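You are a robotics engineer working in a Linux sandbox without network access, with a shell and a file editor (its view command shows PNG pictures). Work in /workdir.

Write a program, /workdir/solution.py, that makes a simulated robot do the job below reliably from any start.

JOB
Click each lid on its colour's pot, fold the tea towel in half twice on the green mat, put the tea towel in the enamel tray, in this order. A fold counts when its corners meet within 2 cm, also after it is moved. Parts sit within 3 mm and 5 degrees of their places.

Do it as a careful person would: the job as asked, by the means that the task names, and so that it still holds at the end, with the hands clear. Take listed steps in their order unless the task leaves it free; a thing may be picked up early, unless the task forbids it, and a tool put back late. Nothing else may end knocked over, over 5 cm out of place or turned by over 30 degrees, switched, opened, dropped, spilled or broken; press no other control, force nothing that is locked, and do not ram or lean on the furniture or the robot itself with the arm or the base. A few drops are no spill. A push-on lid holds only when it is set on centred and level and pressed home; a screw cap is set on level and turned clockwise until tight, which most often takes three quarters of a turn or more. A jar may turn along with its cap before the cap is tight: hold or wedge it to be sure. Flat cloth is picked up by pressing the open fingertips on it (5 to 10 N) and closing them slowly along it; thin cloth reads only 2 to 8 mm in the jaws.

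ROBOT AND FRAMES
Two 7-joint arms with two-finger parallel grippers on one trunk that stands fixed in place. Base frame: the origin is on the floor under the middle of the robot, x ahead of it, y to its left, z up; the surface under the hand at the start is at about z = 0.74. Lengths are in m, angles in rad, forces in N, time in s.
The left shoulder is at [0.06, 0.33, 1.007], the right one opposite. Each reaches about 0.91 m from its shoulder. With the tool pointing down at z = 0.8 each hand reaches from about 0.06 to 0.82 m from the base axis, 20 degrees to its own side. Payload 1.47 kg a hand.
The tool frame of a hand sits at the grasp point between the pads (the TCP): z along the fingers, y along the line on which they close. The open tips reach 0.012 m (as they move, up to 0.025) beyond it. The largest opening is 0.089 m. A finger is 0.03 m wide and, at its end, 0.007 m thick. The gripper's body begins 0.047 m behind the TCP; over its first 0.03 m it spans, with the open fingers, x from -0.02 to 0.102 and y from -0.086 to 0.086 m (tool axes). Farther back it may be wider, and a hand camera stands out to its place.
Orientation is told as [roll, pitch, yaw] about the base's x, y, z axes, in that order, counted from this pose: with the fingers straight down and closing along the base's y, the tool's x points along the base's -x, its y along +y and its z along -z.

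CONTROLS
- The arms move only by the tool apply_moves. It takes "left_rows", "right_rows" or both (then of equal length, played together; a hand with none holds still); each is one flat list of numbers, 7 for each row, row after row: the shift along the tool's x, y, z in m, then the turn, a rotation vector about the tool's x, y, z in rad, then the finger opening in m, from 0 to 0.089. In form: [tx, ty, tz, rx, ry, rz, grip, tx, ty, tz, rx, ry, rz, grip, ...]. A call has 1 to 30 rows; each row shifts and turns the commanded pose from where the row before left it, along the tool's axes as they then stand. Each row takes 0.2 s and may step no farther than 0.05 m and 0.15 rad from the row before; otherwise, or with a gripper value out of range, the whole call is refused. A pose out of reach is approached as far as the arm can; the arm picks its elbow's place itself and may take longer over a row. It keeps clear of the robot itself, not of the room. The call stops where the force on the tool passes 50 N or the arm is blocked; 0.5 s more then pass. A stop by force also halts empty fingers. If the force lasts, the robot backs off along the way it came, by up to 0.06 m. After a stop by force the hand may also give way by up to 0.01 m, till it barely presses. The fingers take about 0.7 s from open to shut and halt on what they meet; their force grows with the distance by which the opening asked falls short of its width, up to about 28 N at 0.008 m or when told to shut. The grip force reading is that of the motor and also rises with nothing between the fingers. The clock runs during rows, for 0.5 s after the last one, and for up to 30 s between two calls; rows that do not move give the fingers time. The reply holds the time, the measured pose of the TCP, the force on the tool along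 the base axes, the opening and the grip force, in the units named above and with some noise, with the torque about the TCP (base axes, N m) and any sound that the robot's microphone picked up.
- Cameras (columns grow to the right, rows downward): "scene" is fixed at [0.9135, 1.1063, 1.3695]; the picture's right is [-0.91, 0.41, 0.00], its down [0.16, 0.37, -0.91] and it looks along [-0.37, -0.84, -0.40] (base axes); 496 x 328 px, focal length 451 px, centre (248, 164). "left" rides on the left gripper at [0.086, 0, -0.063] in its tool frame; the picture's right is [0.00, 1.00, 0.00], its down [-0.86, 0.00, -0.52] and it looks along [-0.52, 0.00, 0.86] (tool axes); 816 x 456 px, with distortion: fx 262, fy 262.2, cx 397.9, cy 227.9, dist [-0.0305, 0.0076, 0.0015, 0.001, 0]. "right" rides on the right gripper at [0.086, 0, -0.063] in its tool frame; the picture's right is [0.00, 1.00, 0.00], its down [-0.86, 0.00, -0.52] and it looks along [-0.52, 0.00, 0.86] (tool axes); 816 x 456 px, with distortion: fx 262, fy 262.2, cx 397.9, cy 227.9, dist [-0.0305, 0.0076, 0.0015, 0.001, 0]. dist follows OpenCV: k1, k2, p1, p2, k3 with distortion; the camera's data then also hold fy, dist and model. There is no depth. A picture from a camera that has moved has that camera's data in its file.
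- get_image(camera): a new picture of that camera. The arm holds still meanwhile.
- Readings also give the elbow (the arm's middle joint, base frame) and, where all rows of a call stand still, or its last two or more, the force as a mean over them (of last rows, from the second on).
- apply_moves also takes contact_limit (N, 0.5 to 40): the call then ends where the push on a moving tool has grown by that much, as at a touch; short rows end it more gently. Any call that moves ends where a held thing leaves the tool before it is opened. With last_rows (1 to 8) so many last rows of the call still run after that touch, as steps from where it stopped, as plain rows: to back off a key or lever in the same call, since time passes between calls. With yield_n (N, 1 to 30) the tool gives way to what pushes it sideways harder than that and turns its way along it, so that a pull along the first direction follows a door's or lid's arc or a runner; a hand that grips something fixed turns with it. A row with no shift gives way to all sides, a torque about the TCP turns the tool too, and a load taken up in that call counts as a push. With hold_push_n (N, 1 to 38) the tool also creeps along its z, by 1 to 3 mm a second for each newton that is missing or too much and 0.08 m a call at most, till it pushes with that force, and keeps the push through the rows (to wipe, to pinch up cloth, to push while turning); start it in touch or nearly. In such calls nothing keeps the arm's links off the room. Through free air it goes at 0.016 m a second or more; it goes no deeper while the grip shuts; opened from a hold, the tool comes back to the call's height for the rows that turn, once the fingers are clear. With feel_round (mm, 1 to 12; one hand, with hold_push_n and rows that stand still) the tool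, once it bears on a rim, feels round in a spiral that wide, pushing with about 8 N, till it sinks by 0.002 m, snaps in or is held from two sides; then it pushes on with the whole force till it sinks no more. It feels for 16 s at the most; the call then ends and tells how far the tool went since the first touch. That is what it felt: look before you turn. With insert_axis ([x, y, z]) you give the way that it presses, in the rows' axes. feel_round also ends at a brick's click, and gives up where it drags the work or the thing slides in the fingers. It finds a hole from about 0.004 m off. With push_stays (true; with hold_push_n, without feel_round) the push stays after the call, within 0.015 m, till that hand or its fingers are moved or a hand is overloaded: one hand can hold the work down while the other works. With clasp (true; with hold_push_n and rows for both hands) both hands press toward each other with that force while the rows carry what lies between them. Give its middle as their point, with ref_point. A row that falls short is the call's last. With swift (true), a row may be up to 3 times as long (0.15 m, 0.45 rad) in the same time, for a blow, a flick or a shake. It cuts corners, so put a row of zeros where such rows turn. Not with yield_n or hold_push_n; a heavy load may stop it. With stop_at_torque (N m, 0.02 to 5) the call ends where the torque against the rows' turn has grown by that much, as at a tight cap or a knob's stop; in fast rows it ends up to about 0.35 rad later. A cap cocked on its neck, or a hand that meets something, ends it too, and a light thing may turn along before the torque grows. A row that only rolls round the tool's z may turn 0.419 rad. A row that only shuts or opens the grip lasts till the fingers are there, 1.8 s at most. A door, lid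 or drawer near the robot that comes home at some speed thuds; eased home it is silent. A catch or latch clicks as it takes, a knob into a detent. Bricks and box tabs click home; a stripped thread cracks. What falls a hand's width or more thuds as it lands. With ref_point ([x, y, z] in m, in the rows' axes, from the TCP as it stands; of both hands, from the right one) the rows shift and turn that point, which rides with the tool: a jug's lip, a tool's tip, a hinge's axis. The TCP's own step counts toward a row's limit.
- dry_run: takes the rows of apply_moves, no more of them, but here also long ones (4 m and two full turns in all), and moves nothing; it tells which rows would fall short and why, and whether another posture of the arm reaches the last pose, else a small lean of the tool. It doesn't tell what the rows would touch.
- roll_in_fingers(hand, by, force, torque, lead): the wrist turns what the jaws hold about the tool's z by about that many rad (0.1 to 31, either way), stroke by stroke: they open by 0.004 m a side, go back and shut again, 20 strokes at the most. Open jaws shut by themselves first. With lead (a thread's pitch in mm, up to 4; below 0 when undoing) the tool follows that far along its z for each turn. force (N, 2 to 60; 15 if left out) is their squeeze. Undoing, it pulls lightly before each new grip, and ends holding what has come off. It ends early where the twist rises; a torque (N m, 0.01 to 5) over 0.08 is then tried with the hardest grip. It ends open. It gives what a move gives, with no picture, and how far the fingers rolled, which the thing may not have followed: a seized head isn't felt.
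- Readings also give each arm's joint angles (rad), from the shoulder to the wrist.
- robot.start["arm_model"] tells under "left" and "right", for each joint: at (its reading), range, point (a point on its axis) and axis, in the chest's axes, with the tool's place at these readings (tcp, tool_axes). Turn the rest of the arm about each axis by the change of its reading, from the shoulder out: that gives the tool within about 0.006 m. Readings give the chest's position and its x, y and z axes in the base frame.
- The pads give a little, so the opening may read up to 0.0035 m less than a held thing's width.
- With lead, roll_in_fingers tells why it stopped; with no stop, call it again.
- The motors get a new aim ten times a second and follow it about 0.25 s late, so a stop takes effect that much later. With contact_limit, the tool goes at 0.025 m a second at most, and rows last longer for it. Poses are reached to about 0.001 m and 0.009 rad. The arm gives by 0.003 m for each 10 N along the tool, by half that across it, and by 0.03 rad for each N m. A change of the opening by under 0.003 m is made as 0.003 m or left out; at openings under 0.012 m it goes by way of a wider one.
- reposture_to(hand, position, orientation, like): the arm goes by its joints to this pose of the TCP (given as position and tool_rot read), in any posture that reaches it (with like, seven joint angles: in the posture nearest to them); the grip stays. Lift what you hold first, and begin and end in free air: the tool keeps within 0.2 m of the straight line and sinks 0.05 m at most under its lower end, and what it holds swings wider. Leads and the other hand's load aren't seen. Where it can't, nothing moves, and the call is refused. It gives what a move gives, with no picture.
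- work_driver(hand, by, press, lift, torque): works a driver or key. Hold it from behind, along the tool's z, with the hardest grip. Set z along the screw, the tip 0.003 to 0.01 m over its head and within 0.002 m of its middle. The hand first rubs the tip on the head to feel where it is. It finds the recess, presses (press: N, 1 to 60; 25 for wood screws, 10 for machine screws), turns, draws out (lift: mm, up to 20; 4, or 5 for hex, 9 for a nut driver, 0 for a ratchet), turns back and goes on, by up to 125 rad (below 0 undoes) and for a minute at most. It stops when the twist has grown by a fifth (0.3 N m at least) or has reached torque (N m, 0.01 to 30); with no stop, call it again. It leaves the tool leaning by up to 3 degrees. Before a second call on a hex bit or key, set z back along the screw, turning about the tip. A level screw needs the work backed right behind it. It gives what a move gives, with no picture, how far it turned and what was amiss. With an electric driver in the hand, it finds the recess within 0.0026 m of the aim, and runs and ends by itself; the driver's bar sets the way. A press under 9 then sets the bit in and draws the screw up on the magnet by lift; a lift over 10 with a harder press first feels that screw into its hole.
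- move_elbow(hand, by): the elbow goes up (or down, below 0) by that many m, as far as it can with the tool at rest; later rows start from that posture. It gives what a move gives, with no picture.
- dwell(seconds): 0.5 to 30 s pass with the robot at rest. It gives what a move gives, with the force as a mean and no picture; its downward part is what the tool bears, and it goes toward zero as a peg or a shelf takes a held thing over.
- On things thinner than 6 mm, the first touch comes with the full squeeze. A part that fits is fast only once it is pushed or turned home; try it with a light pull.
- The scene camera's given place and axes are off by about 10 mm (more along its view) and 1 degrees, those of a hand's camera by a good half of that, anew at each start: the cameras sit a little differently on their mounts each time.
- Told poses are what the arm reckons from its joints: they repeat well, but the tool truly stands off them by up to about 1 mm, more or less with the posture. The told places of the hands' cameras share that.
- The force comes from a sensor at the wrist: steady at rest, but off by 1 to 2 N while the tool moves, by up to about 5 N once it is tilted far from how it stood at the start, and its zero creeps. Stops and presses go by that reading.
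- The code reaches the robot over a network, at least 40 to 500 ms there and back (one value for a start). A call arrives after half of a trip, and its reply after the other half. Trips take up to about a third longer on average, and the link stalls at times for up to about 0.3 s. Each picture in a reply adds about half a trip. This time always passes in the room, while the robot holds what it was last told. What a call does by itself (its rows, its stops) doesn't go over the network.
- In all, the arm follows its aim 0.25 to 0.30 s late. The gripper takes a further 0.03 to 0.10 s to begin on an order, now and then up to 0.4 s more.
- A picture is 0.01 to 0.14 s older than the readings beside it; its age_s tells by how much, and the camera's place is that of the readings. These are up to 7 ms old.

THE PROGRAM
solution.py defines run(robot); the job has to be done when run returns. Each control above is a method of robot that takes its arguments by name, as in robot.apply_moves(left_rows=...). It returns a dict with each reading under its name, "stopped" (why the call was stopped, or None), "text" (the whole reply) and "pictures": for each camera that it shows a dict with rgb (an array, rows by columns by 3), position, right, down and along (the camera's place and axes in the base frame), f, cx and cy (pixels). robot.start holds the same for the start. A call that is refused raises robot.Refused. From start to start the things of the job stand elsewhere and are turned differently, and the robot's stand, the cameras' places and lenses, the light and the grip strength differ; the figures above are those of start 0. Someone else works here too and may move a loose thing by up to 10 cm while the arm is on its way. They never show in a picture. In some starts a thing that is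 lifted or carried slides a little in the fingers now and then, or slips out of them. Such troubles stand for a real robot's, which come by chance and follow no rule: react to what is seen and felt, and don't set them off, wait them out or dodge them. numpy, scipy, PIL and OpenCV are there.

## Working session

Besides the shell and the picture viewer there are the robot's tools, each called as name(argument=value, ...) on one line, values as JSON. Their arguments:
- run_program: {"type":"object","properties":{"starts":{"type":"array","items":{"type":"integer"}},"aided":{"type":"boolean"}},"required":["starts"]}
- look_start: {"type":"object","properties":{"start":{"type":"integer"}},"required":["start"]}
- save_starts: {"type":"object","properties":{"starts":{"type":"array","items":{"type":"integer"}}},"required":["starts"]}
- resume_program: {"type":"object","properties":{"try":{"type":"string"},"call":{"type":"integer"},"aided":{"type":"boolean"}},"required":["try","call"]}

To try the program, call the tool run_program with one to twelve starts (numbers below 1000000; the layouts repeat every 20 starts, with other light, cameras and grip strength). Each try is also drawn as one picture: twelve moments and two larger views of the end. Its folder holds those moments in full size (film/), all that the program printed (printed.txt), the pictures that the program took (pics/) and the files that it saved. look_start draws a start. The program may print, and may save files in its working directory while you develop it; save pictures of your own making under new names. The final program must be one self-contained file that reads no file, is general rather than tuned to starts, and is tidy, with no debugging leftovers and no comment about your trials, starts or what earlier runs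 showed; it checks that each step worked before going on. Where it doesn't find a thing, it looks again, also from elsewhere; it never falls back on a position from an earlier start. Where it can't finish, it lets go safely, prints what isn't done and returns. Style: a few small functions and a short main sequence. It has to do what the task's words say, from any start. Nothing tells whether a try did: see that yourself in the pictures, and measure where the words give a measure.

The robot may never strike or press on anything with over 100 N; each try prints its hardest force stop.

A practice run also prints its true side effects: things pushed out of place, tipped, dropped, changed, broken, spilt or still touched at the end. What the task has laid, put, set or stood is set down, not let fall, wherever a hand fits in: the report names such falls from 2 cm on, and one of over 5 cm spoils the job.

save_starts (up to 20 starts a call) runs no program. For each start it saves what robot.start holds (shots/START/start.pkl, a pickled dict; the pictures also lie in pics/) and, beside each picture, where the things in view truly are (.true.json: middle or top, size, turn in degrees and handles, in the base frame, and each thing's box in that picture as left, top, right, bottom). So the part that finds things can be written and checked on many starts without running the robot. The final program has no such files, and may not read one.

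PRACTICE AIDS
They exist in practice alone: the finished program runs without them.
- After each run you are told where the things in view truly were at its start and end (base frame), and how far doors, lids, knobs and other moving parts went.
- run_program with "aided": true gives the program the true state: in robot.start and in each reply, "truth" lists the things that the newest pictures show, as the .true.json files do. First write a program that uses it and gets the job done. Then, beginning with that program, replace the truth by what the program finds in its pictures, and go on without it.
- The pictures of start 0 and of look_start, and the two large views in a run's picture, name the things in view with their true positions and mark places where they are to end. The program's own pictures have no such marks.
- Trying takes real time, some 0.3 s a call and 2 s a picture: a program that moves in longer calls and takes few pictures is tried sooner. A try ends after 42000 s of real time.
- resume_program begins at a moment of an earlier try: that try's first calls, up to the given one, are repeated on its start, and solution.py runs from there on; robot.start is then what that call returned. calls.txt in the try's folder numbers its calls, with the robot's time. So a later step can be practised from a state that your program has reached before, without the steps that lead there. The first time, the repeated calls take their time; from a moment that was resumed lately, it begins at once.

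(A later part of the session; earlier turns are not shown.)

```bash
cd /workdir; cat dev/v.py; for s in 121 125 127 129; do echo == $s; grep -E "shot0|^L (STRIP|shut|lifted|0 |packet|FLAT)" runs/067_start$s/log.txt | cut -c1-60 | sed -n '7,32p'; done
```

```text
import sys, pickle, cv2, numpy as np
def load(f):
    if f.endswith('.pkl'):
        r=pickle.load(open(f,'rb')); return np.ascontiguousarray(list(r['pictures'].values())[0]['rgb'][:,:,::-1])
    return cv2.imread(f)
def sheet(ims,cols=2,sc=1.0,labels=None,out='/workdir/dev/v.png'):
    h=max(i.shape[0] for i in ims); w=max(i.shape[1] for i in ims); o=[]
    for k,i in enumerate(ims):
        c=np.zeros((h,w,3),np.uint8); c[:i.shape[0],:i.shape[1]]=i
        c=cv2.resize(c,None,fx=sc,fy=sc,interpolation=cv2.INTER_AREA if sc<1 else cv2.INTER_CUBIC)
        if labels: cv2.putText(c,labels[k],(4,14),0,0.45,(0,0,255),1,cv2.LINE_AA)
        o.append(c)
    while len(o)%cols: o.append(np.zeros_like(o[0]))
    cv2.imwrite(out,np.vstack([np.hstack(o[i:i+cols]) for i in range(0,len(o),cols)]))
if __name__=='__main__':
    fs=sys.argv[3:]
    sheet([load(f) for f in fs],int(sys.argv[1]),float(sys.argv[2]),[f.replace('runs/','').replace('.pkl','').replace('.png','') for f in fs])
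== 121
  #11 shot007_left [[0.468, -0.334, 0.741], [0.554, -0.488, 
  #12 shot008_right [[0.468, -0.334, 0.741], [0.554, -0.488,
  #14 shot009_right [[0.468, -0.334, 0.741], [0.554, -0.488,
  #23 shot010_right [[0.597, -0.131, 0.742], [0.467, -0.506,
  #33 shot011_right [[0.399, -0.105, 0.741], [0.628, -0.452,
  #46 shot012_right [[0.623, 0.001, 0.749], [0.641, -0.408, 
  #59 shot013_right [[0.675, 0.021, 0.75], [0.669, -0.403, 0
  #77 shot014_right [[0.679, 0.022, 0.745], [0.678, -0.411, 
L FLAT 0.437 [318, 317, 318, 317, 316, 316, 316, 316, 317, 3
  #87 shot015_right [[0.378, 0.02, 0.741], [0.378, -0.417, 0
L STRIP 0.4405 [159, 160, 160, 160, 160, 160, 160, 160, 160,
  #89 shot016_left [[0.378, 0.02, 0.741], [0.378, -0.417, 0.
  #90 shot017_right [[0.378, 0.02, 0.741], [0.378, -0.417, 0
L shut back [-195, -200, 171, 172] side [-73, -73, -68, -73]
L lifted back [-60, -63, 24, 30] side [-77, -76, -72, -76] b
L 0 plant  hang back [-43, -38, 3, 3] side [-65, -66, -63, -
  #98 shot018_left [[0.414, -0.197, 0.741], [0.417, -0.236, 
L 0 plant  touch back [-42, -36, 2, 4] side [-64, -65, -62, 
  #100 shot019_left [[0.419, -0.202, 0.741], [0.422, -0.239,
  #101 shot020_right [[0.419, -0.202, 0.741], [0.422, -0.239
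L 0 plant  pre back [118, 126, 111, 112] side [-64, -76, -73
  #103 shot021_left [[0.414, -0.197, 0.741], [0.417, -0.182,
L 0 plant  MID lat 0 back [118, 126, 111, 112] side [-64, -7
  #105 shot022_left [[0.414, -0.197, 0.741], [0.417, -0.182,
  #106 shot023_right [[0.414, -0.197, 0.741], [0.417, -0.182
L 0 plant  DOWN back [144, 152, 137, 138] side [-64, -76, -7
== 125
  #11 shot007_left [[0.399, -0.3, 0.741], [0.481, -0.451, 0.
  #12 shot008_right [[0.399, -0.3, 0.741], [0.481, -0.451, 0
  #14 shot009_right [[0.399, -0.3, 0.741], [0.481, -0.451, 0
  #23 shot010_right [[0.517, -0.081, 0.741], [0.467, -0.467,
  #33 shot011_right [[0.378, -0.085, 0.741], [0.619, -0.393,
  #43 shot012_right [[0.644, 0.07, 0.753], [0.647, -0.329, 0
  #56 shot013_right [[0.665, 0.065, 0.75], [0.65, -0.36, 0.7
  #74 shot014_right [[0.665, 0.067, 0.748], [0.657, -0.361, 
L FLAT 0.4362 [312, 313, 314, 313, 315, 316, 314, 314, 314, 
  #84 shot015_right [[0.378, 0.069, 0.741], [0.379, -0.368, 
L STRIP 0.44 [162, 162, 160, 159, 160, 160, 160, 160, 159, 1
  #86 shot016_left [[0.378, 0.069, 0.741], [0.379, -0.368, 0
  #87 shot017_right [[0.378, 0.069, 0.741], [0.379, -0.368, 
L shut back [-196, -199, 173, 176] side [-73, -71, -68, -64]
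  #96 shot018_right [[0.377, 0.066, 0.741], [0.387, -0.364, 
L STRIP 0.4311 [162, 161, 159, 158, 160, 160, 160, 160, 160,
  #98 shot019_left [[0.377, 0.066, 0.741], [0.387, -0.364, 0
  #99 shot020_right [[0.377, 0.066, 0.741], [0.387, -0.364, 
L shut back [-196, -198, 170, 172] side [-76, -75, -70, -67]
L lifted back [-66, -66, 24, 25] side [-84, -84, -77, -75] b
L 0 plant  hang back [-26, -12, -16, -5] side [-94, -122, -1
  #107 shot021_left [[0.364, -0.225, 0.75], [0.388, -0.231, 
L 0 plant  touch back [-20, -9, -13, 0] side [-95, -124, -10
  #109 shot022_left [[0.366, -0.231, 0.755], [0.391, -0.238,
  #110 shot023_right [[0.365, -0.227, 0.755], [0.391, -0.237
L 0 plant  pre back [111, 141, 121, 123] side [-102, -109, -
== 127
  #11 shot007_left [[0.554, -0.338, 0.741], [0.603, -0.498, 
  #12 shot008_right [[0.554, -0.338, 0.741], [0.603, -0.498,
  #14 shot009_right [[0.554, -0.338, 0.741], [0.603, -0.498,
  #23 shot010_right [[0.665, -0.074, 0.743], [0.526, -0.471,
  #33 shot011_right [[0.504, -0.022, 0.741], [0.687, -0.391,
  #43 shot012_right [[0.675, 0.05, 0.753], [0.688, -0.362, 0
  #55 shot013_right [[0.63, 0.08, 0.744], [0.652, -0.337, 0.
  #65 shot014_right [[0.704, 0.06, 0.761], [0.691, -0.351, 0
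  #75 shot015_right [[0.713, 0.08, 0.75], [0.728, -0.353, 0.
  #93 shot016_right [[0.717, 0.082, 0.742], [0.728, -0.354, 
L FLAT 0.439 [314, 315, 318, 316, 316, 316, 316, 316, 316, 3
  #103 shot017_right [[0.43, 0.068, 0.741], [0.435, -0.37, 0
L STRIP 0.4406 [162, 160, 158, 158, 160, 160, 160, 160, 160,
  #105 shot018_left [[0.43, 0.068, 0.741], [0.435, -0.37, 0.
  #106 shot019_right [[0.43, 0.068, 0.741], [0.435, -0.37, 0
L shut back [-199, -206, 173, 175] side [-72, -70, -61, -68]
  #115 shot020_right [[0.433, 0.065, 0.741], [0.44, -0.369, 
L STRIP 0.4314 [160, 160, 160, 160, 162, 162, 162, 162, 160,
  #117 shot021_left [[0.433, 0.065, 0.741], [0.44, -0.369, 0
  #118 shot022_right [[0.433, 0.065, 0.741], [0.44, -0.369, 
L shut back [-196, -203, 172, 174] side [-83, -81, -65, -70]
  #127 shot023_right [[0.429, 0.061, 0.741], [0.443, -0.371,
L STRIP 0.4327 [164, 163, 162, 160, 162, 160, 161, 162, 162,
  #129 shot024_left [[0.429, 0.061, 0.741], [0.443, -0.371, 
  #130 shot025_right [[0.429, 0.061, 0.741], [0.443, -0.371,
L shut back [-197, -203, 176, 178] side [-76, -75, -59, -64]
== 129
  #11 shot007_left [[0.499, -0.46, 0.741], [0.525, -0.644, 0
  #12 shot008_right [[0.499, -0.46, 0.741], [0.525, -0.644, 
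  #14 shot009_right [[0.499, -0.46, 0.741], [0.525, -0.644, 
  #23 shot010_right [[0.393, -0.59, 0.741], [0.5, -0.333, 0.
  #33 shot011_right [[0.604, -0.466, 0.783], [0.39, -0.225, 
  #43 shot012_right [[0.658, -0.374, 0.762], [0.642, -0.068,
  #53 shot013_right [[0.686, -0.461, 0.741], [0.667, -0.041,
  #71 shot014_right [[0.686, -0.461, 0.741], [0.676, -0.033,
L FLAT 0.4383 [320, 314, 316, 318, 318, 318, 317, 316, 316, 
  #81 shot015_right [[0.381, -0.47, 0.744], [0.382, -0.034, 
L STRIP 0.4419 [158, 157, 158, 158, 160, 159, 158, 158, 158,
  #83 shot016_left [[0.381, -0.47, 0.744], [0.382, -0.034, 0
  #84 shot017_right [[0.381, -0.47, 0.744], [0.382, -0.034, 
L shut back [-195, -195, 170, 180] side [-82, -74, -73, -65]
L lifted back [-37, -46, 33, 43] side [-109, -92, -77, -71] 
L 0 plant  hang back [-28, -29, 19, 18] side [-90, -66, -62,
  #92 shot018_left [[0.43, -0.293, 0.741], [0.412, -0.246, 0
L 0 plant  touch back [-19, -21, 17, 17] side [-93, -68, -65
  #94 shot019_left [[0.431, -0.291, 0.75], [0.416, -0.256, 0
  #95 shot020_right [[0.431, -0.294, 0.75], [0.416, -0.256, 
L 0 plant  pre back [68, 82, 130, 137] side [-101, -77, -78,
  #97 shot021_left [[0.422, -0.267, 0.746], [0.413, -0.212, 
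L 0 plant  MID lat 0 back [67, 82, 128, 136] side [-102, -79
  #99 shot022_left [[0.419, -0.236, 0.746], [0.411, -0.181, 
  #100 shot023_right [[0.419, -0.236, 0.746], [0.411, -0.181
L 0 plant  DOWN back [93, 107, 154, 162] side [-102, -79, -8
```

```bash
cd /workdir/runs; python3 ../dev/v.py 3 0.8 067_start121/shot01[4568]*.pkl 067_start121/shot02[23]*.pkl 067_start127/shot01[67]*.pkl 067_start127/shot02[0678]*.pkl; cp ../dev/v.png ../dev/v1.png;  python3 ../dev/v.py 3 0.8 067_start129/shot01[568]*.pkl 067_start129/shot02[023]*.pkl 067_start125/shot01[56]*.pkl 067_start125/shot02[1356]*.pkl
```

```text
(no output)
```

View /workdir/dev/v1.png

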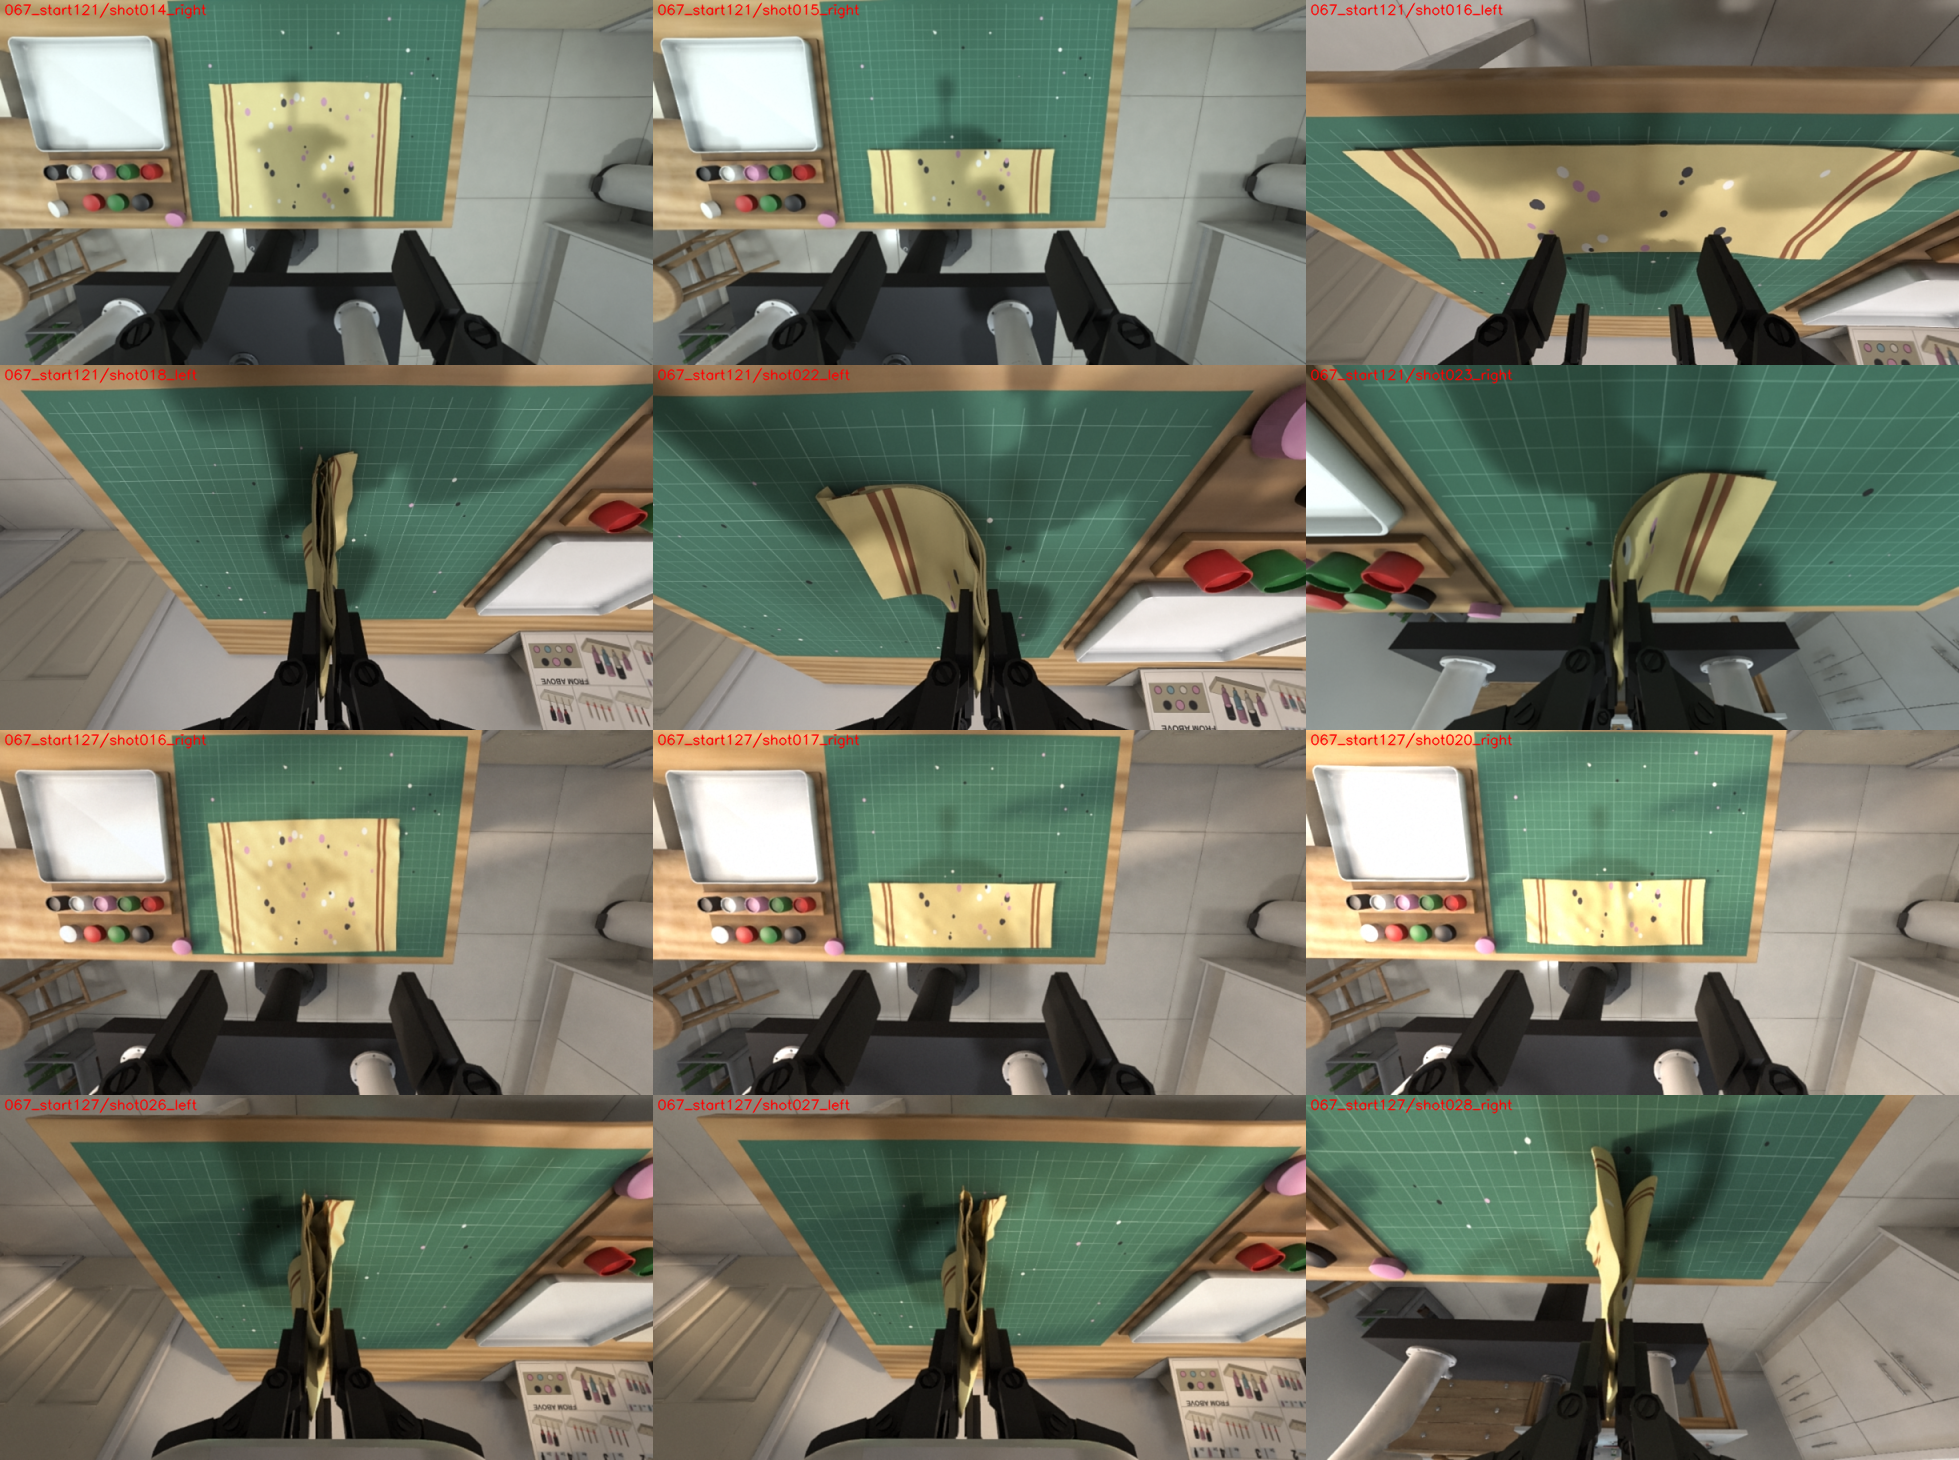

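View /workdir/dev/v.png

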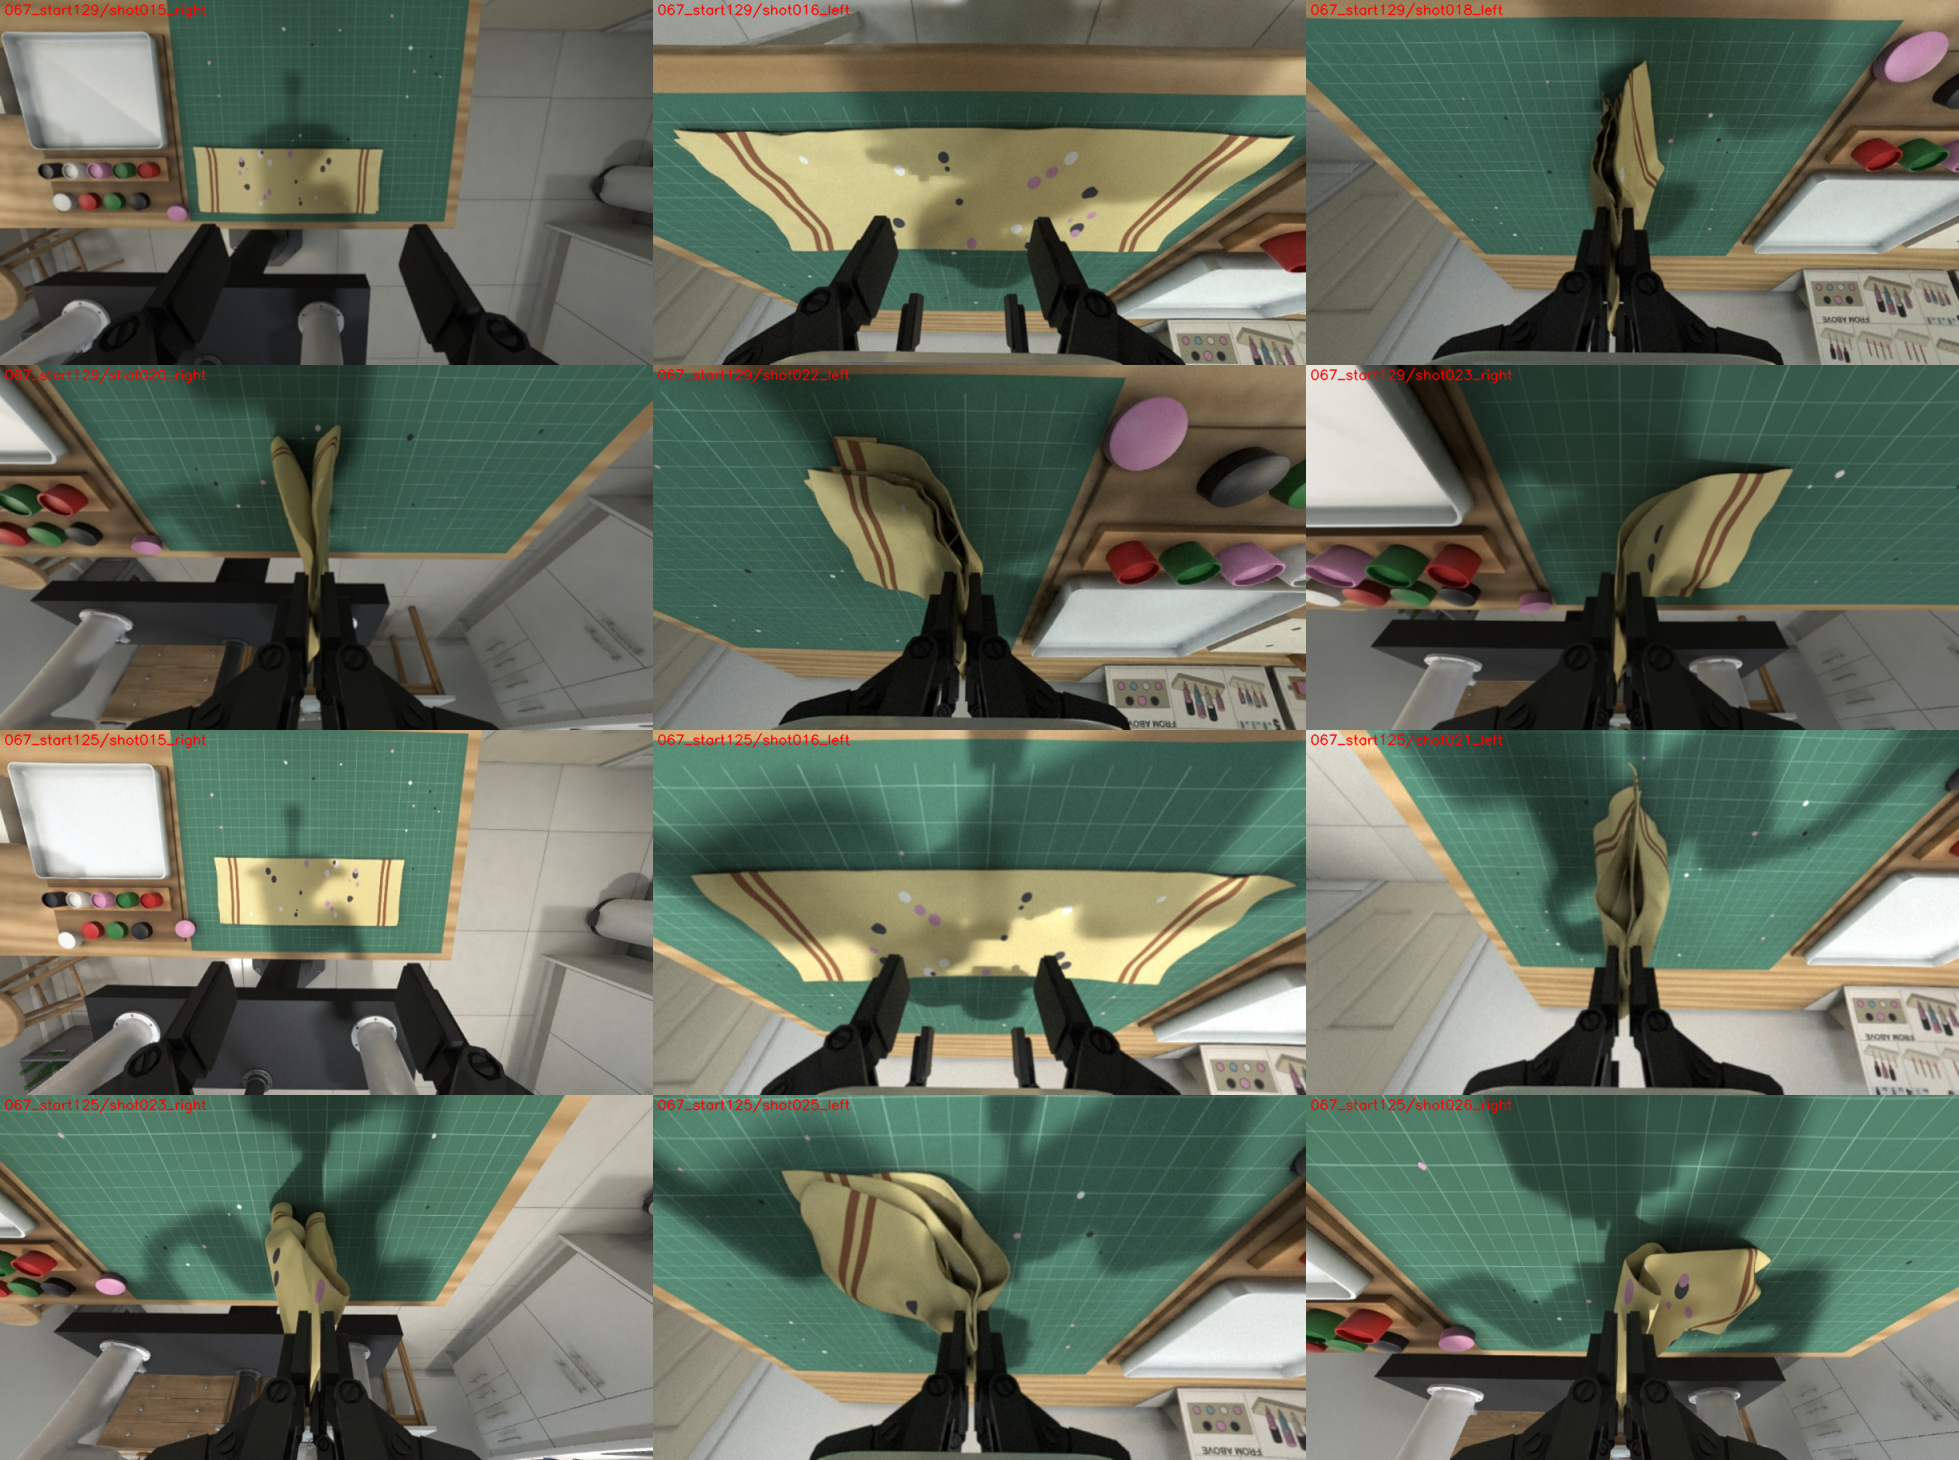

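```bash
cd /workdir; for s in 129 121 127 125; do echo == $s; grep -A24 "^L origin" runs/067_start$s/log.txt | grep -v shot | cut -c1-330; done; sed -n 88,100p runs/067_start129/calls.txt | cut -c1-250; head -c 600 runs/067_start129/printed.txt
```

```text
== 129
L origin [ 0.49      -0.2492718]
  #89 t=193.8 real 14 l [0.417, -0.2702, 0.9289] [0.0, -0.24, -0.0] F[0.3, 0.4, -0.1] gap 0.0055 6.5 r [0.5263, -0.2704, 0.9318] [0.0, -0.25, 3.14] F[-0.3, 0.1, -0.3] gap 0.0055 2.4   D[11, 19, 91, 76, 88, 80] Z[1, 1, 1, 1]
L lifted back [-37, -46, 33, 43] side [-109, -92, -77, -71] below [189, 189, 189, 189] max 91 at [363, -233] gaps [0.0055, 0.0055]
  #90 t=194.7 real 5 l [0.4227, -0.2732, 0.9456] [0.0, -0.25, -0.0] F[2.4, -0.1, 0.9] gap 0.0055 6.2 r [0.5344, -0.277, 0.9617] [0.0, -0.25, 3.14] F[-2.3, 0.1, -1.0] gap 0.0055 2.0   left hand out of reach, approached as far as the arm can: row 1 (row 1: the arm would meet the other arm; short by 0.016 m and 0.0 rad) D[20, 24, 4
  #91 t=196.1 real 7 l [0.4224, -0.2733, 0.9463] [0.0, -0.25, -0.0] F[2.9, 0.2, 0.7] gap 0.0055 6.0 r [0.5346, -0.2772, 0.962] [0.0, -0.26, 3.14] F[-2.7, 0.4, -1.0] gap 0.0055 2.7   D[18, 24, 50, 56, 62, 49] Z[1, 1, 1, 14]
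L 0 plant  hang back [-28, -29, 19, 18] side [-90, -66, -62, -48] below [213, 213, 200, 213] max 62 at [388, -247] gaps [0.0055, 0.0055]
  #93 t=197.4 real 6 l [0.4274, -0.275, 0.9569] [0.0, -0.25, -0.0] F[3.8, 0.2, 0.7] gap 0.0055 5.8 r [0.5412, -0.2786, 0.9705] [-0.0, -0.25, -3.14] F[-3.6, 0.1, -1.1] gap 0.0055 2.4   left hand out of reach, approached as far as the arm can: row 2 (row 2: the arm would meet the other arm; short by 0.008 m and 0.0 rad) D[18, 25, 
L 0 plant  touch back [-19, -21, 17, 17] side [-93, -68, -65, -53] below [217, 223, 200, 214] max 54 at [391, -258] gaps [0.0055, 0.0055]
  #96 t=200.8 real 16 l [0.4332, -0.1302, 0.8601] [0.0, -0.24, -0.0] F[0.6, 0.4, -0.1] gap 0.0055 5.9 r [0.5468, -0.1298, 0.8613] [-0.0, -0.25, 3.14] F[-0.3, 0.0, 0.0] gap 0.0055 2.4   D[12, 27, 55, 66, 76, 48] Z[6, 1, 1, 4]
L 0 plant  pre back [68, 82, 130, 137] side [-101, -77, -78, -68] below [120, 120, 117, 115] max 77 at [389, -198] gaps [0.0055, 0.0055]
  #98 t=202.3 real 7 l [0.4356, -0.1001, 0.861] [-0.0, -0.25, 0.01] F[0.5, 0.0, -0.4] gap 0.0055 6.0 r [0.5441, -0.1005, 0.8617] [-0.0, -0.25, 3.14] F[-0.1, -0.1, -0.1] gap 0.0055 2.3   D[12, 27, 54, 64, 75, 46] Z[6, 1, 1, 4]
L 0 plant  MID lat 0 back [67, 82, 128, 136] side [-102, -79, -80, -71] below [120, 120, 117, 115] max 76 at [388, -167] gaps [0.0055, 0.0055]
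  #101 t=204.3 real 10 l [0.4352, -0.0736, 0.7833] [0.0, -0.25, -0.0] F[0.7, 0.4, 0.8] gap 0.0055 5.6 r [0.5449, -0.074, 0.7828] [0.0, -0.26, -3.14] F[-0.3, -0.2, 0.1] gap 0.0055 2.5   D[12, 26, 55, 64, 75, 47] Z[7, 1, 1, 4]
L 0 plant  DOWN back [93, 107, 154, 162] side [-102, -79, -80, -71] below [42, 42, 39, 36] max 76 at [388, -167] gaps [0.0055, 0.0055]
  #102 t=206.7 real 11 l [0.435, -0.1894, 0.9121] [0.0, -0.25, 0.0] F[0.2, 0.4, -0.1] gap 0.0055 5.6 r [0.5437, -0.1891, 0.9127] [0.0, -0.25, -3.14] F[0.0, -0.2, -0.3] gap 0.0055 2.7   D[9, 27, 55, 67, 76, 49] Z[1, 1, 1, 1]
  #103 t=207.8 real 5 l [0.4361, -0.2197, 0.9436] [0.0, -0.25, 0.0] F[2.0, -0.3, 1.0] gap 0.0055 5.9 r [0.5435, -0.2426, 0.9653] [-0.0, -0.25, 3.14] F[-1.8, 1.0, -1.4] gap 0.0055 3.0   left hand out of reach, approached as far as the arm can: row 2 (row 2: the arm would meet the other arm; short by 0.032 m and 0.0 rad) D[14, 30,
  #104 t=209.2 real 7 l [0.4359, -0.2194, 0.9432] [0.0, -0.25, 0.0] F[2.7, -0.5, 1.1] gap 0.0055 5.9 r [0.5439, -0.2418, 0.9652] [0.0, -0.25, 3.14] F[-2.4, 1.3, -1.4] gap 0.0055 2.5   D[15, 31, 40, 46, 57, 34] Z[1, 1, 1, 11]
L 1 slant  hang back [-18, -15, 18, 25] side [-85, -54, -57, -47] below [213, 213, 203, 213] max 57 at [405, -213] gaps [0.0055, 0.0055]
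== 121
L origin [ 0.49 -0.21]
  #95 t=214.8 real 10 l [0.4152, -0.2259, 0.9292] [0.0, -0.25, -0.0] F[2.4, -0.3, -0.6] gap 0.0063 7.8 r [0.5242, -0.2271, 0.9308] [0.0, -0.26, -3.14] F[-2.3, -0.5, -1.0] gap 0.0057 5.4   D[11, 7, 87, 90, 93, 84] Z[1, 4, 1, 12]
L lifted back [-60, -63, 24, 30] side [-77, -76, -72, -76] below [178, 189, 186, 189] max 93 at [393, -166] gaps [0.0063, 0.0057]
  #96 t=215.8 real 5 l [0.4253, -0.234, 0.9585] [0.0, -0.25, -0.0] F[2.7, -0.3, -0.3] gap 0.0063 8.4 r [0.535, -0.2364, 0.9621] [0.0, -0.26, 3.14] F[-3.3, -0.3, -0.9] gap 0.0057 5.8   left hand out of reach, approached as far as the arm can: row 1 (row 1: the arm would meet the other arm; short by 0.004 m and 0.0 rad) D[7, 6, 48
  #97 t=217.3 real 7 l [0.4254, -0.2341, 0.9593] [0.0, -0.25, -0.0] F[3.1, -0.2, 0.0] gap 0.0063 8.3 r [0.5352, -0.2366, 0.9625] [0.0, -0.26, 3.14] F[-3.8, -0.4, -0.5] gap 0.0057 6.0   D[7, 7, 45, 48, 45, 48] Z[1, 21, 21, 7]
L 0 plant  hang back [-43, -38, 3, 3] side [-65, -66, -63, -70] below [214, 220, 200, 200] max 48 at [415, -192] gaps [0.0063, 0.0057]
  #99 t=218.6 real 5 l [0.4284, -0.236, 0.9631] [0.0, -0.26, 0.0] F[4.4, -0.1, 0.2] gap 0.0063 8.3 r [0.5394, -0.2376, 0.9681] [-0.0, -0.26, 3.14] F[-5.1, -0.5, -0.6] gap 0.0057 5.5   left hand out of reach, approached as far as the arm can: row 1 (row 1: the arm would meet the other arm; short by 0.005 m and 0.0 rad) D[8, 6, 45
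L 0 plant  touch back [-42, -36, 2, 4] side [-64, -65, -62, -68] below [219, 225, 201, 202] max 49 at [420, -195] gaps [0.0063, 0.0057]
  #102 t=222.4 real 19 l [0.434, -0.0716, 0.8607] [-0.0, -0.24, 0.0] F[4.8, 0.3, -0.4] gap 0.0063 8.8 r [0.5455, -0.071, 0.8609] [0.0, -0.25, -3.14] F[-5.0, -0.8, -0.1] gap 0.0057 5.8   D[14, 5, 28, 30, 29, 26] Z[1, 25, 27, 1]
L 0 plant  pre back [118, 126, 111, 112] side [-64, -76, -73, -78] below [120, 120, 96, 94] max 30 at [426, -189] gaps [0.0063, 0.0057]
  #104 t=223.9 real 7 l [0.4341, -0.0715, 0.8607] [0.0, -0.25, -0.0] F[3.1, 0.0, -0.6] gap 0.0063 8.2 r [0.5452, -0.071, 0.861] [0.0, -0.25, -3.14] F[-3.5, -0.6, -0.2] gap 0.0057 5.5   D[14, 5, 28, 30, 29, 26] Z[1, 25, 27, 1]
L 0 plant  MID lat 0 back [118, 126, 111, 112] side [-64, -76, -73, -78] below [120, 120, 96, 94] max 30 at [426, -189] gaps [0.0063, 0.0057]
  #107 t=226.4 real 12 l [0.4343, -0.0446, 0.7827] [0.0, -0.25, 0.0] F[3.0, -0.3, 0.4] gap 0.0063 8.7 r [0.5452, -0.0453, 0.7832] [0.0, -0.25, -3.13] F[-3.1, -0.2, 0.0] gap 0.0057 5.8   D[14, 5, 28, 30, 29, 26] Z[1, 25, 27, 1]
L 0 plant  DOWN back [144, 152, 137, 138] side [-64, -76, -73, -78] below [42, 42, 18, 16] max 30 at [426, -189] gaps [0.0063, 0.0057]
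  #108 t=228.8 real 15 l [0.435, -0.1486, 0.9119] [0.0, -0.25, 0.0] F[0.7, -0.2, -0.2] gap 0.0063 8.3 r [0.5446, -0.1507, 0.9129] [-0.0, -0.24, 3.14] F[-1.3, -0.4, -0.2] gap 0.0057 5.6   D[15, 4, 21, 30, 23, 26] Z[1, 20, 22, 1]
  #109 t=230.1 real 8 l [0.4357, -0.1958, 0.9585] [0.0, -0.25, 0.0] F[1.2, -0.4, 0.1] gap 0.0063 8.2 r [0.5445, -0.2033, 0.967] [-0.0, -0.25, 3.14] F[-1.5, -0.3, -0.8] gap 0.0057 5.4   left hand out of reach, approached as far as the arm can: row 2 (row 2: the arm would meet the other arm; short by 0.011 m and 0.0 rad) D[9, 5, 2
  #110 t=232.5 real 12 l [0.4355, -0.1962, 0.9582] [0.0, -0.25, 0.0] F[1.2, -0.3, -0.1] gap 0.0063 8.4 r [0.5442, -0.2032, 0.9668] [-0.0, -0.25, 3.14] F[-1.6, -0.3, -0.6] gap 0.0057 5.2   D[8, 6, 30, 35, 31, 33] Z[1, 21, 22, 5]
L 1 slant  hang back [-10, -4, 19, 20] side [-57, -62, -58, -64] below [218, 222, 202, 200] max 35 at [433, -190] gaps [0.0063, 0.0057]
== 127
L origin [ 0.50663764 -0.21      ]
  #135 t=304.1 real 9 l [0.4509, -0.2042, 0.9273] [0.01, -0.26, 0.02] F[1.5, -0.4, -0.8] gap 0.0128 23.8 r [0.5609, -0.2028, 0.9301] [0.0, -0.25, -3.12] F[-1.0, 0.3, -0.9] gap 0.0057 3.6   D[6, 6, 109, 107, 113, 103] Z[1, 1, 1, 2]
L lifted back [-74, -80, 30, 33] side [-66, -65, -71, -76] below [187, 188, 188, 188] max 114 at [440, -130] gaps [0.0128, 0.0057]
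  #136 t=304.9 real 4 l [0.4511, -0.2196, 0.9512] [0.01, -0.26, 0.01] F[1.5, -0.7, -0.5] gap 0.0128 24.3 r [0.5606, -0.2242, 0.9623] [-0.0, -0.24, -3.13] F[-1.2, 0.5, -1.3] gap 0.0057 2.9   left hand out of reach, approached as far as the arm can: row 1 (row 1: the arm would meet the other arm; short by 0.011 m and 0.0 rad) D[4,
  #137 t=306.3 real 6 l [0.4516, -0.2194, 0.9526] [0.0, -0.26, 0.01] F[1.8, -0.3, 0.0] gap 0.0128 24.9 r [0.5612, -0.2237, 0.9626] [-0.0, -0.24, -3.13] F[-1.1, 0.3, -0.7] gap 0.0057 3.5   D[4, 5, 63, 64, 65, 62] Z[1, 12, 12, 2]
L 0 plant  hang back [-50, -50, 10, 11] side [-41, -37, -54, -59] below [216, 217, 206, 206] max 66 at [465, -172] gaps [0.0128, 0.0057]
  #139 t=308.3 real 9 l [0.451, -0.2271, 0.9629] [0.0, -0.26, 0.01] F[1.2, -0.5, -0.3] gap 0.0128 24.1 r [0.5609, -0.2347, 0.9704] [-0.0, -0.24, -3.13] F[-1.2, 0.7, -0.6] gap 0.0057 3.5   left hand out of reach, approached as far as the arm can: row 2 (row 2: the arm would meet the other arm; short by 0.006 m and 0.0 rad) D[9, 6
L 0 plant  touch back [-51, -52, 4, 6] side [-43, -34, -58, -64] below [225, 226, 205, 205] max 69 at [463, -180] gaps [0.0128, 0.0057]
  #142 t=312.5 real 21 l [0.4521, -0.0539, 0.8603] [-0.0, -0.26, -0.0] F[2.1, -0.1, -0.7] gap 0.0128 24.3 r [0.5634, -0.053, 0.8604] [0.0, -0.23, 3.14] F[-2.1, 0.0, 0.1] gap 0.0057 3.5   D[12, 6, 45, 54, 50, 49] Z[1, 18, 18, 5]
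L 0 plant  pre back [96, 108, 126, 127] side [-34, -33, -71, -77] below [115, 119, 102, 102] max 55 at [474, -149] gaps [0.0128, 0.0057]
  #144 t=314.1 real 8 l [0.4506, -0.0244, 0.8602] [-0.0, -0.26, 0.0] F[0.5, 0.0, -0.5] gap 0.0128 24.3 r [0.5613, -0.0245, 0.8608] [-0.0, -0.24, -3.14] F[-0.2, 0.2, 0.0] gap 0.0057 3.9   D[38, 5, 36, 53, 40, 47] Z[1, 15, 17, 1]
L 0 plant  MID lat 0 back [107, 142, 123, 124] side [-29, -44, -72, -77] below [120, 120, 106, 104] max 53 at [477, -131] gaps [0.0128, 0.0057]
  #147 t=316.1 real 9 l [0.4515, 0.0022, 0.7837] [-0.0, -0.27, -0.0] F[1.1, 0.0, 0.5] gap 0.0128 24.1 r [0.5614, 0.0011, 0.7835] [0.0, -0.24, 3.14] F[-0.1, 0.0, 0.6] gap 0.0057 3.5   D[39, 5, 37, 53, 41, 48] Z[1, 17, 20, 1]
L 0 plant  DOWN back [133, 169, 148, 149] side [-29, -45, -72, -76] below [43, 43, 27, 24] max 53 at [477, -131] gaps [0.0128, 0.0057]
  #148 t=318.0 real 10 l [0.4529, -0.1519, 0.9125] [0.0, -0.26, 0.0] F[0.0, 0.2, -0.4] gap 0.0128 24.4 r [0.5618, -0.1506, 0.9124] [-0.0, -0.24, -3.14] F[0.3, -0.2, 0.0] gap 0.0057 3.2   D[37, 7, 31, 52, 36, 45] Z[1, 6, 10, 1]
  #149 t=319.5 real 8 l [0.4542, -0.2075, 0.9722] [0.0, -0.26, 0.0] F[3.9, -1.9, 1.0] gap 0.0128 24.3 r [0.5602, -0.2297, 0.9926] [0.0, -0.24, 3.14] F[-3.3, 1.8, -2.0] gap 0.0057 4.1   left hand out of reach, approached as far as the arm can: row 3 (row 3: the arm would meet the other arm; short by 0.031 m and 0.0 rad) D[38, 5, 
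  #150 t=320.9 real 7 l [0.4542, -0.2077, 0.9722] [0.0, -0.26, 0.0] F[3.8, -1.5, 0.8] gap 0.0128 24.5 r [0.5603, -0.2293, 0.9929] [0.0, -0.24, 3.14] F[-3.3, 1.9, -1.7] gap 0.0057 3.9   D[35, 4, 59, 51, 62, 48] Z[1, 35, 34, 29]
L 1 slant  hang back [-26, -9, 9, 9] side [-9, 4, -42, -46] below [214, 242, 208, 209] max 62 at [498, -192] gaps [0.0128, 0.0057]
== 125
L origin [ 0.49 -0.21]
  #104 t=255.6 real 18 l [0.4182, -0.1985, 0.9306] [0.0, -0.25, 0.02] F[2.6, -0.5, -0.5] gap 0.0047 5.3 r [0.5276, -0.1983, 0.9314] [0.0, -0.26, -3.12] F[-1.5, -0.2, -0.1] gap 0.0058 5.6   D[9, 2, 91, 90, 90, 91] Z[1, 1, 2, 10]
L lifted back [-66, -66, 24, 25] side [-84, -84, -77, -75] below [181, 190, 189, 190] max 92 at [389, -132] gaps [0.0047, 0.0058]
  #105 t=257.6 real 12 l [0.4276, -0.2267, 0.9673] [0.0, -0.25, 0.01] F[0.2, -0.7, -0.8] gap 0.0047 5.0 r [0.5451, -0.2453, 0.9934] [0.0, -0.25, 3.14] F[-0.1, -0.3, 0.4] gap 0.0047 0.1  stopped in row 2 (right hand): the held thing left the tool; the commanded pose is now the measured one left hand out of reach, approached as fa
  #106 t=259.3 real 7 l [0.4277, -0.2268, 0.9671] [0.0, -0.25, 0.01] F[0.5, -0.8, -0.9] gap 0.0047 5.2 r [0.545, -0.2453, 0.9934] [0.0, -0.25, 3.14] F[0.6, -0.1, 0.4] gap 0.0047 0.1   D[31, 18, 33, 42, 36, 35] Z[10, 32, 43, 4]
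L 0 plant  hang back [-26, -12, -16, -5] side [-94, -122, -108, -98] below [236, 230, 197, 208] max 43 at [392, -210] gaps [0.0047, 0.0047]
  #108 t=261.1 real 6 l [0.4317, -0.2335, 0.9714] [0.0, -0.24, 0.0] F[0.4, -0.7, -0.9] gap 0.0047 5.5 r [0.5454, -0.2401, 0.9746] [0.0, -0.25, 3.14] F[0.1, -0.2, 0.5] gap 0.0047 0.1   left hand out of reach, approached as far as the arm can: row 2 (row 2: the arm would meet the other arm; short by 0.007 m and 0.0 rad) D[31, 19, 
L 0 plant  touch back [-20, -9, -13, 0] side [-95, -124, -108, -98] below [224, 218, 186, 196] max 41 at [394, -217] gaps [0.0047, 0.0047]
  #111 t=265.9 real 16 l [0.4352, -0.0961, 0.8612] [-0.0, -0.25, 0.0] F[0.4, -0.5, -0.6] gap 0.0047 5.0 r [0.5434, -0.0964, 0.8614] [0.0, -0.25, -3.14] F[0.2, -0.1, 0.8] gap 0.0047 0.0   D[30, 14, 28, 10, 21, 19] Z[4, 6, 3, 1]
L 0 plant  pre back [111, 141, 121, 123] side [-102, -109, -101, -87] below [120, 117, 118, 115] max 31 at [387, -207] gaps [0.0047, 0.0047]
  #113 t=267.5 real 5 l [0.4357, -0.0951, 0.8611] [-0.0, -0.25, -0.0] F[0.4, -1.0, -0.5] gap 0.0047 5.4 r [0.5449, -0.0952, 0.8612] [0.0, -0.25, -3.14] F[0.6, 0.0, 0.5] gap 0.0047 0.0   D[30, 14, 28, 10, 21, 19] Z[4, 6, 3, 1]
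L 0 plant  MID lat 0 back [112, 142, 122, 124] side [-103, -110, -102, -88] below [120, 117, 118, 115] max 31 at [387, -207] gaps [0.0047, 0.0047]
  #116 t=270.4 real 10 l [0.4344, -0.0692, 0.7829] [0.0, -0.24, -0.0] F[0.3, -1.2, -0.6] gap 0.0047 5.5 r [0.5451, -0.0697, 0.7831] [-0.0, -0.26, 3.14] F[0.1, 0.0, 0.9] gap 0.0047 0.0   D[30, 13, 26, 11, 20, 19] Z[4, 7, 3, 1]
L 0 plant  DOWN back [135, 165, 146, 148] side [-104, -111, -104, -91] below [42, 39, 40, 36] max 31 at [386, -204] gaps [0.0047, 0.0047]
  #117 t=273.0 real 12 l [0.435, -0.1506, 0.9133] [0.0, -0.26, 0.0] F[0.3, -0.6, -0.4] gap 0.0047 5.1 r [0.5442, -0.149, 0.9128] [-0.0, -0.25, 3.14] F[0.5, -0.4, 0.0] gap 0.0047 0.0   D[35, 14, 29, 7, 30, 21] Z[2, 10, 5, 1]
  #118 t=274.5 real 7 l [0.4355, -0.2153, 0.9777] [0.0, -0.25, 0.0] F[0.2, -1.0, -0.5] gap 0.0047 4.7 r [0.5443, -0.23, 0.992] [0.0, -0.24, -3.14] F[0.5, -0.2, -0.1] gap 0.0047 0.0   left hand out of reach, approached as far as the arm can: row 3 (row 3: the arm would meet the other arm; short by 0.021 m and 0.0 rad) D[28, 8, 42
  #119 t=276.2 real 7 l [0.4352, -0.2153, 0.9776] [0.0, -0.26, 0.0] F[0.2, -0.6, -0.7] gap 0.0047 5.5 r [0.5449, -0.2299, 0.9928] [0.0, -0.24, -3.14] F[0.4, 0.0, 0.2] gap 0.0047 0.1   D[28, 9, 42, 34, 41, 34] Z[21, 43, 48, 17]
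L 1 slant  hang back [-28, -14, -15, -9] side [-99, -123, -92, -87] below [228, 224, 197, 202] max 42 at [391, -195] gaps [0.0047, 0.0047]
88 191.4 s apply_moves
89 193.8 s apply_moves
90 194.7 s apply_moves
91 196.1 s apply_moves
92 196.2 s get_image
93 197.4 s apply_moves
94 197.5 s get_image
95 197.7 s get_image
96 200.8 s apply_moves
97 200.9 s get_image
98 202.3 s apply_moves
99 202.4 s get_image
100 202.6 s get_image
```

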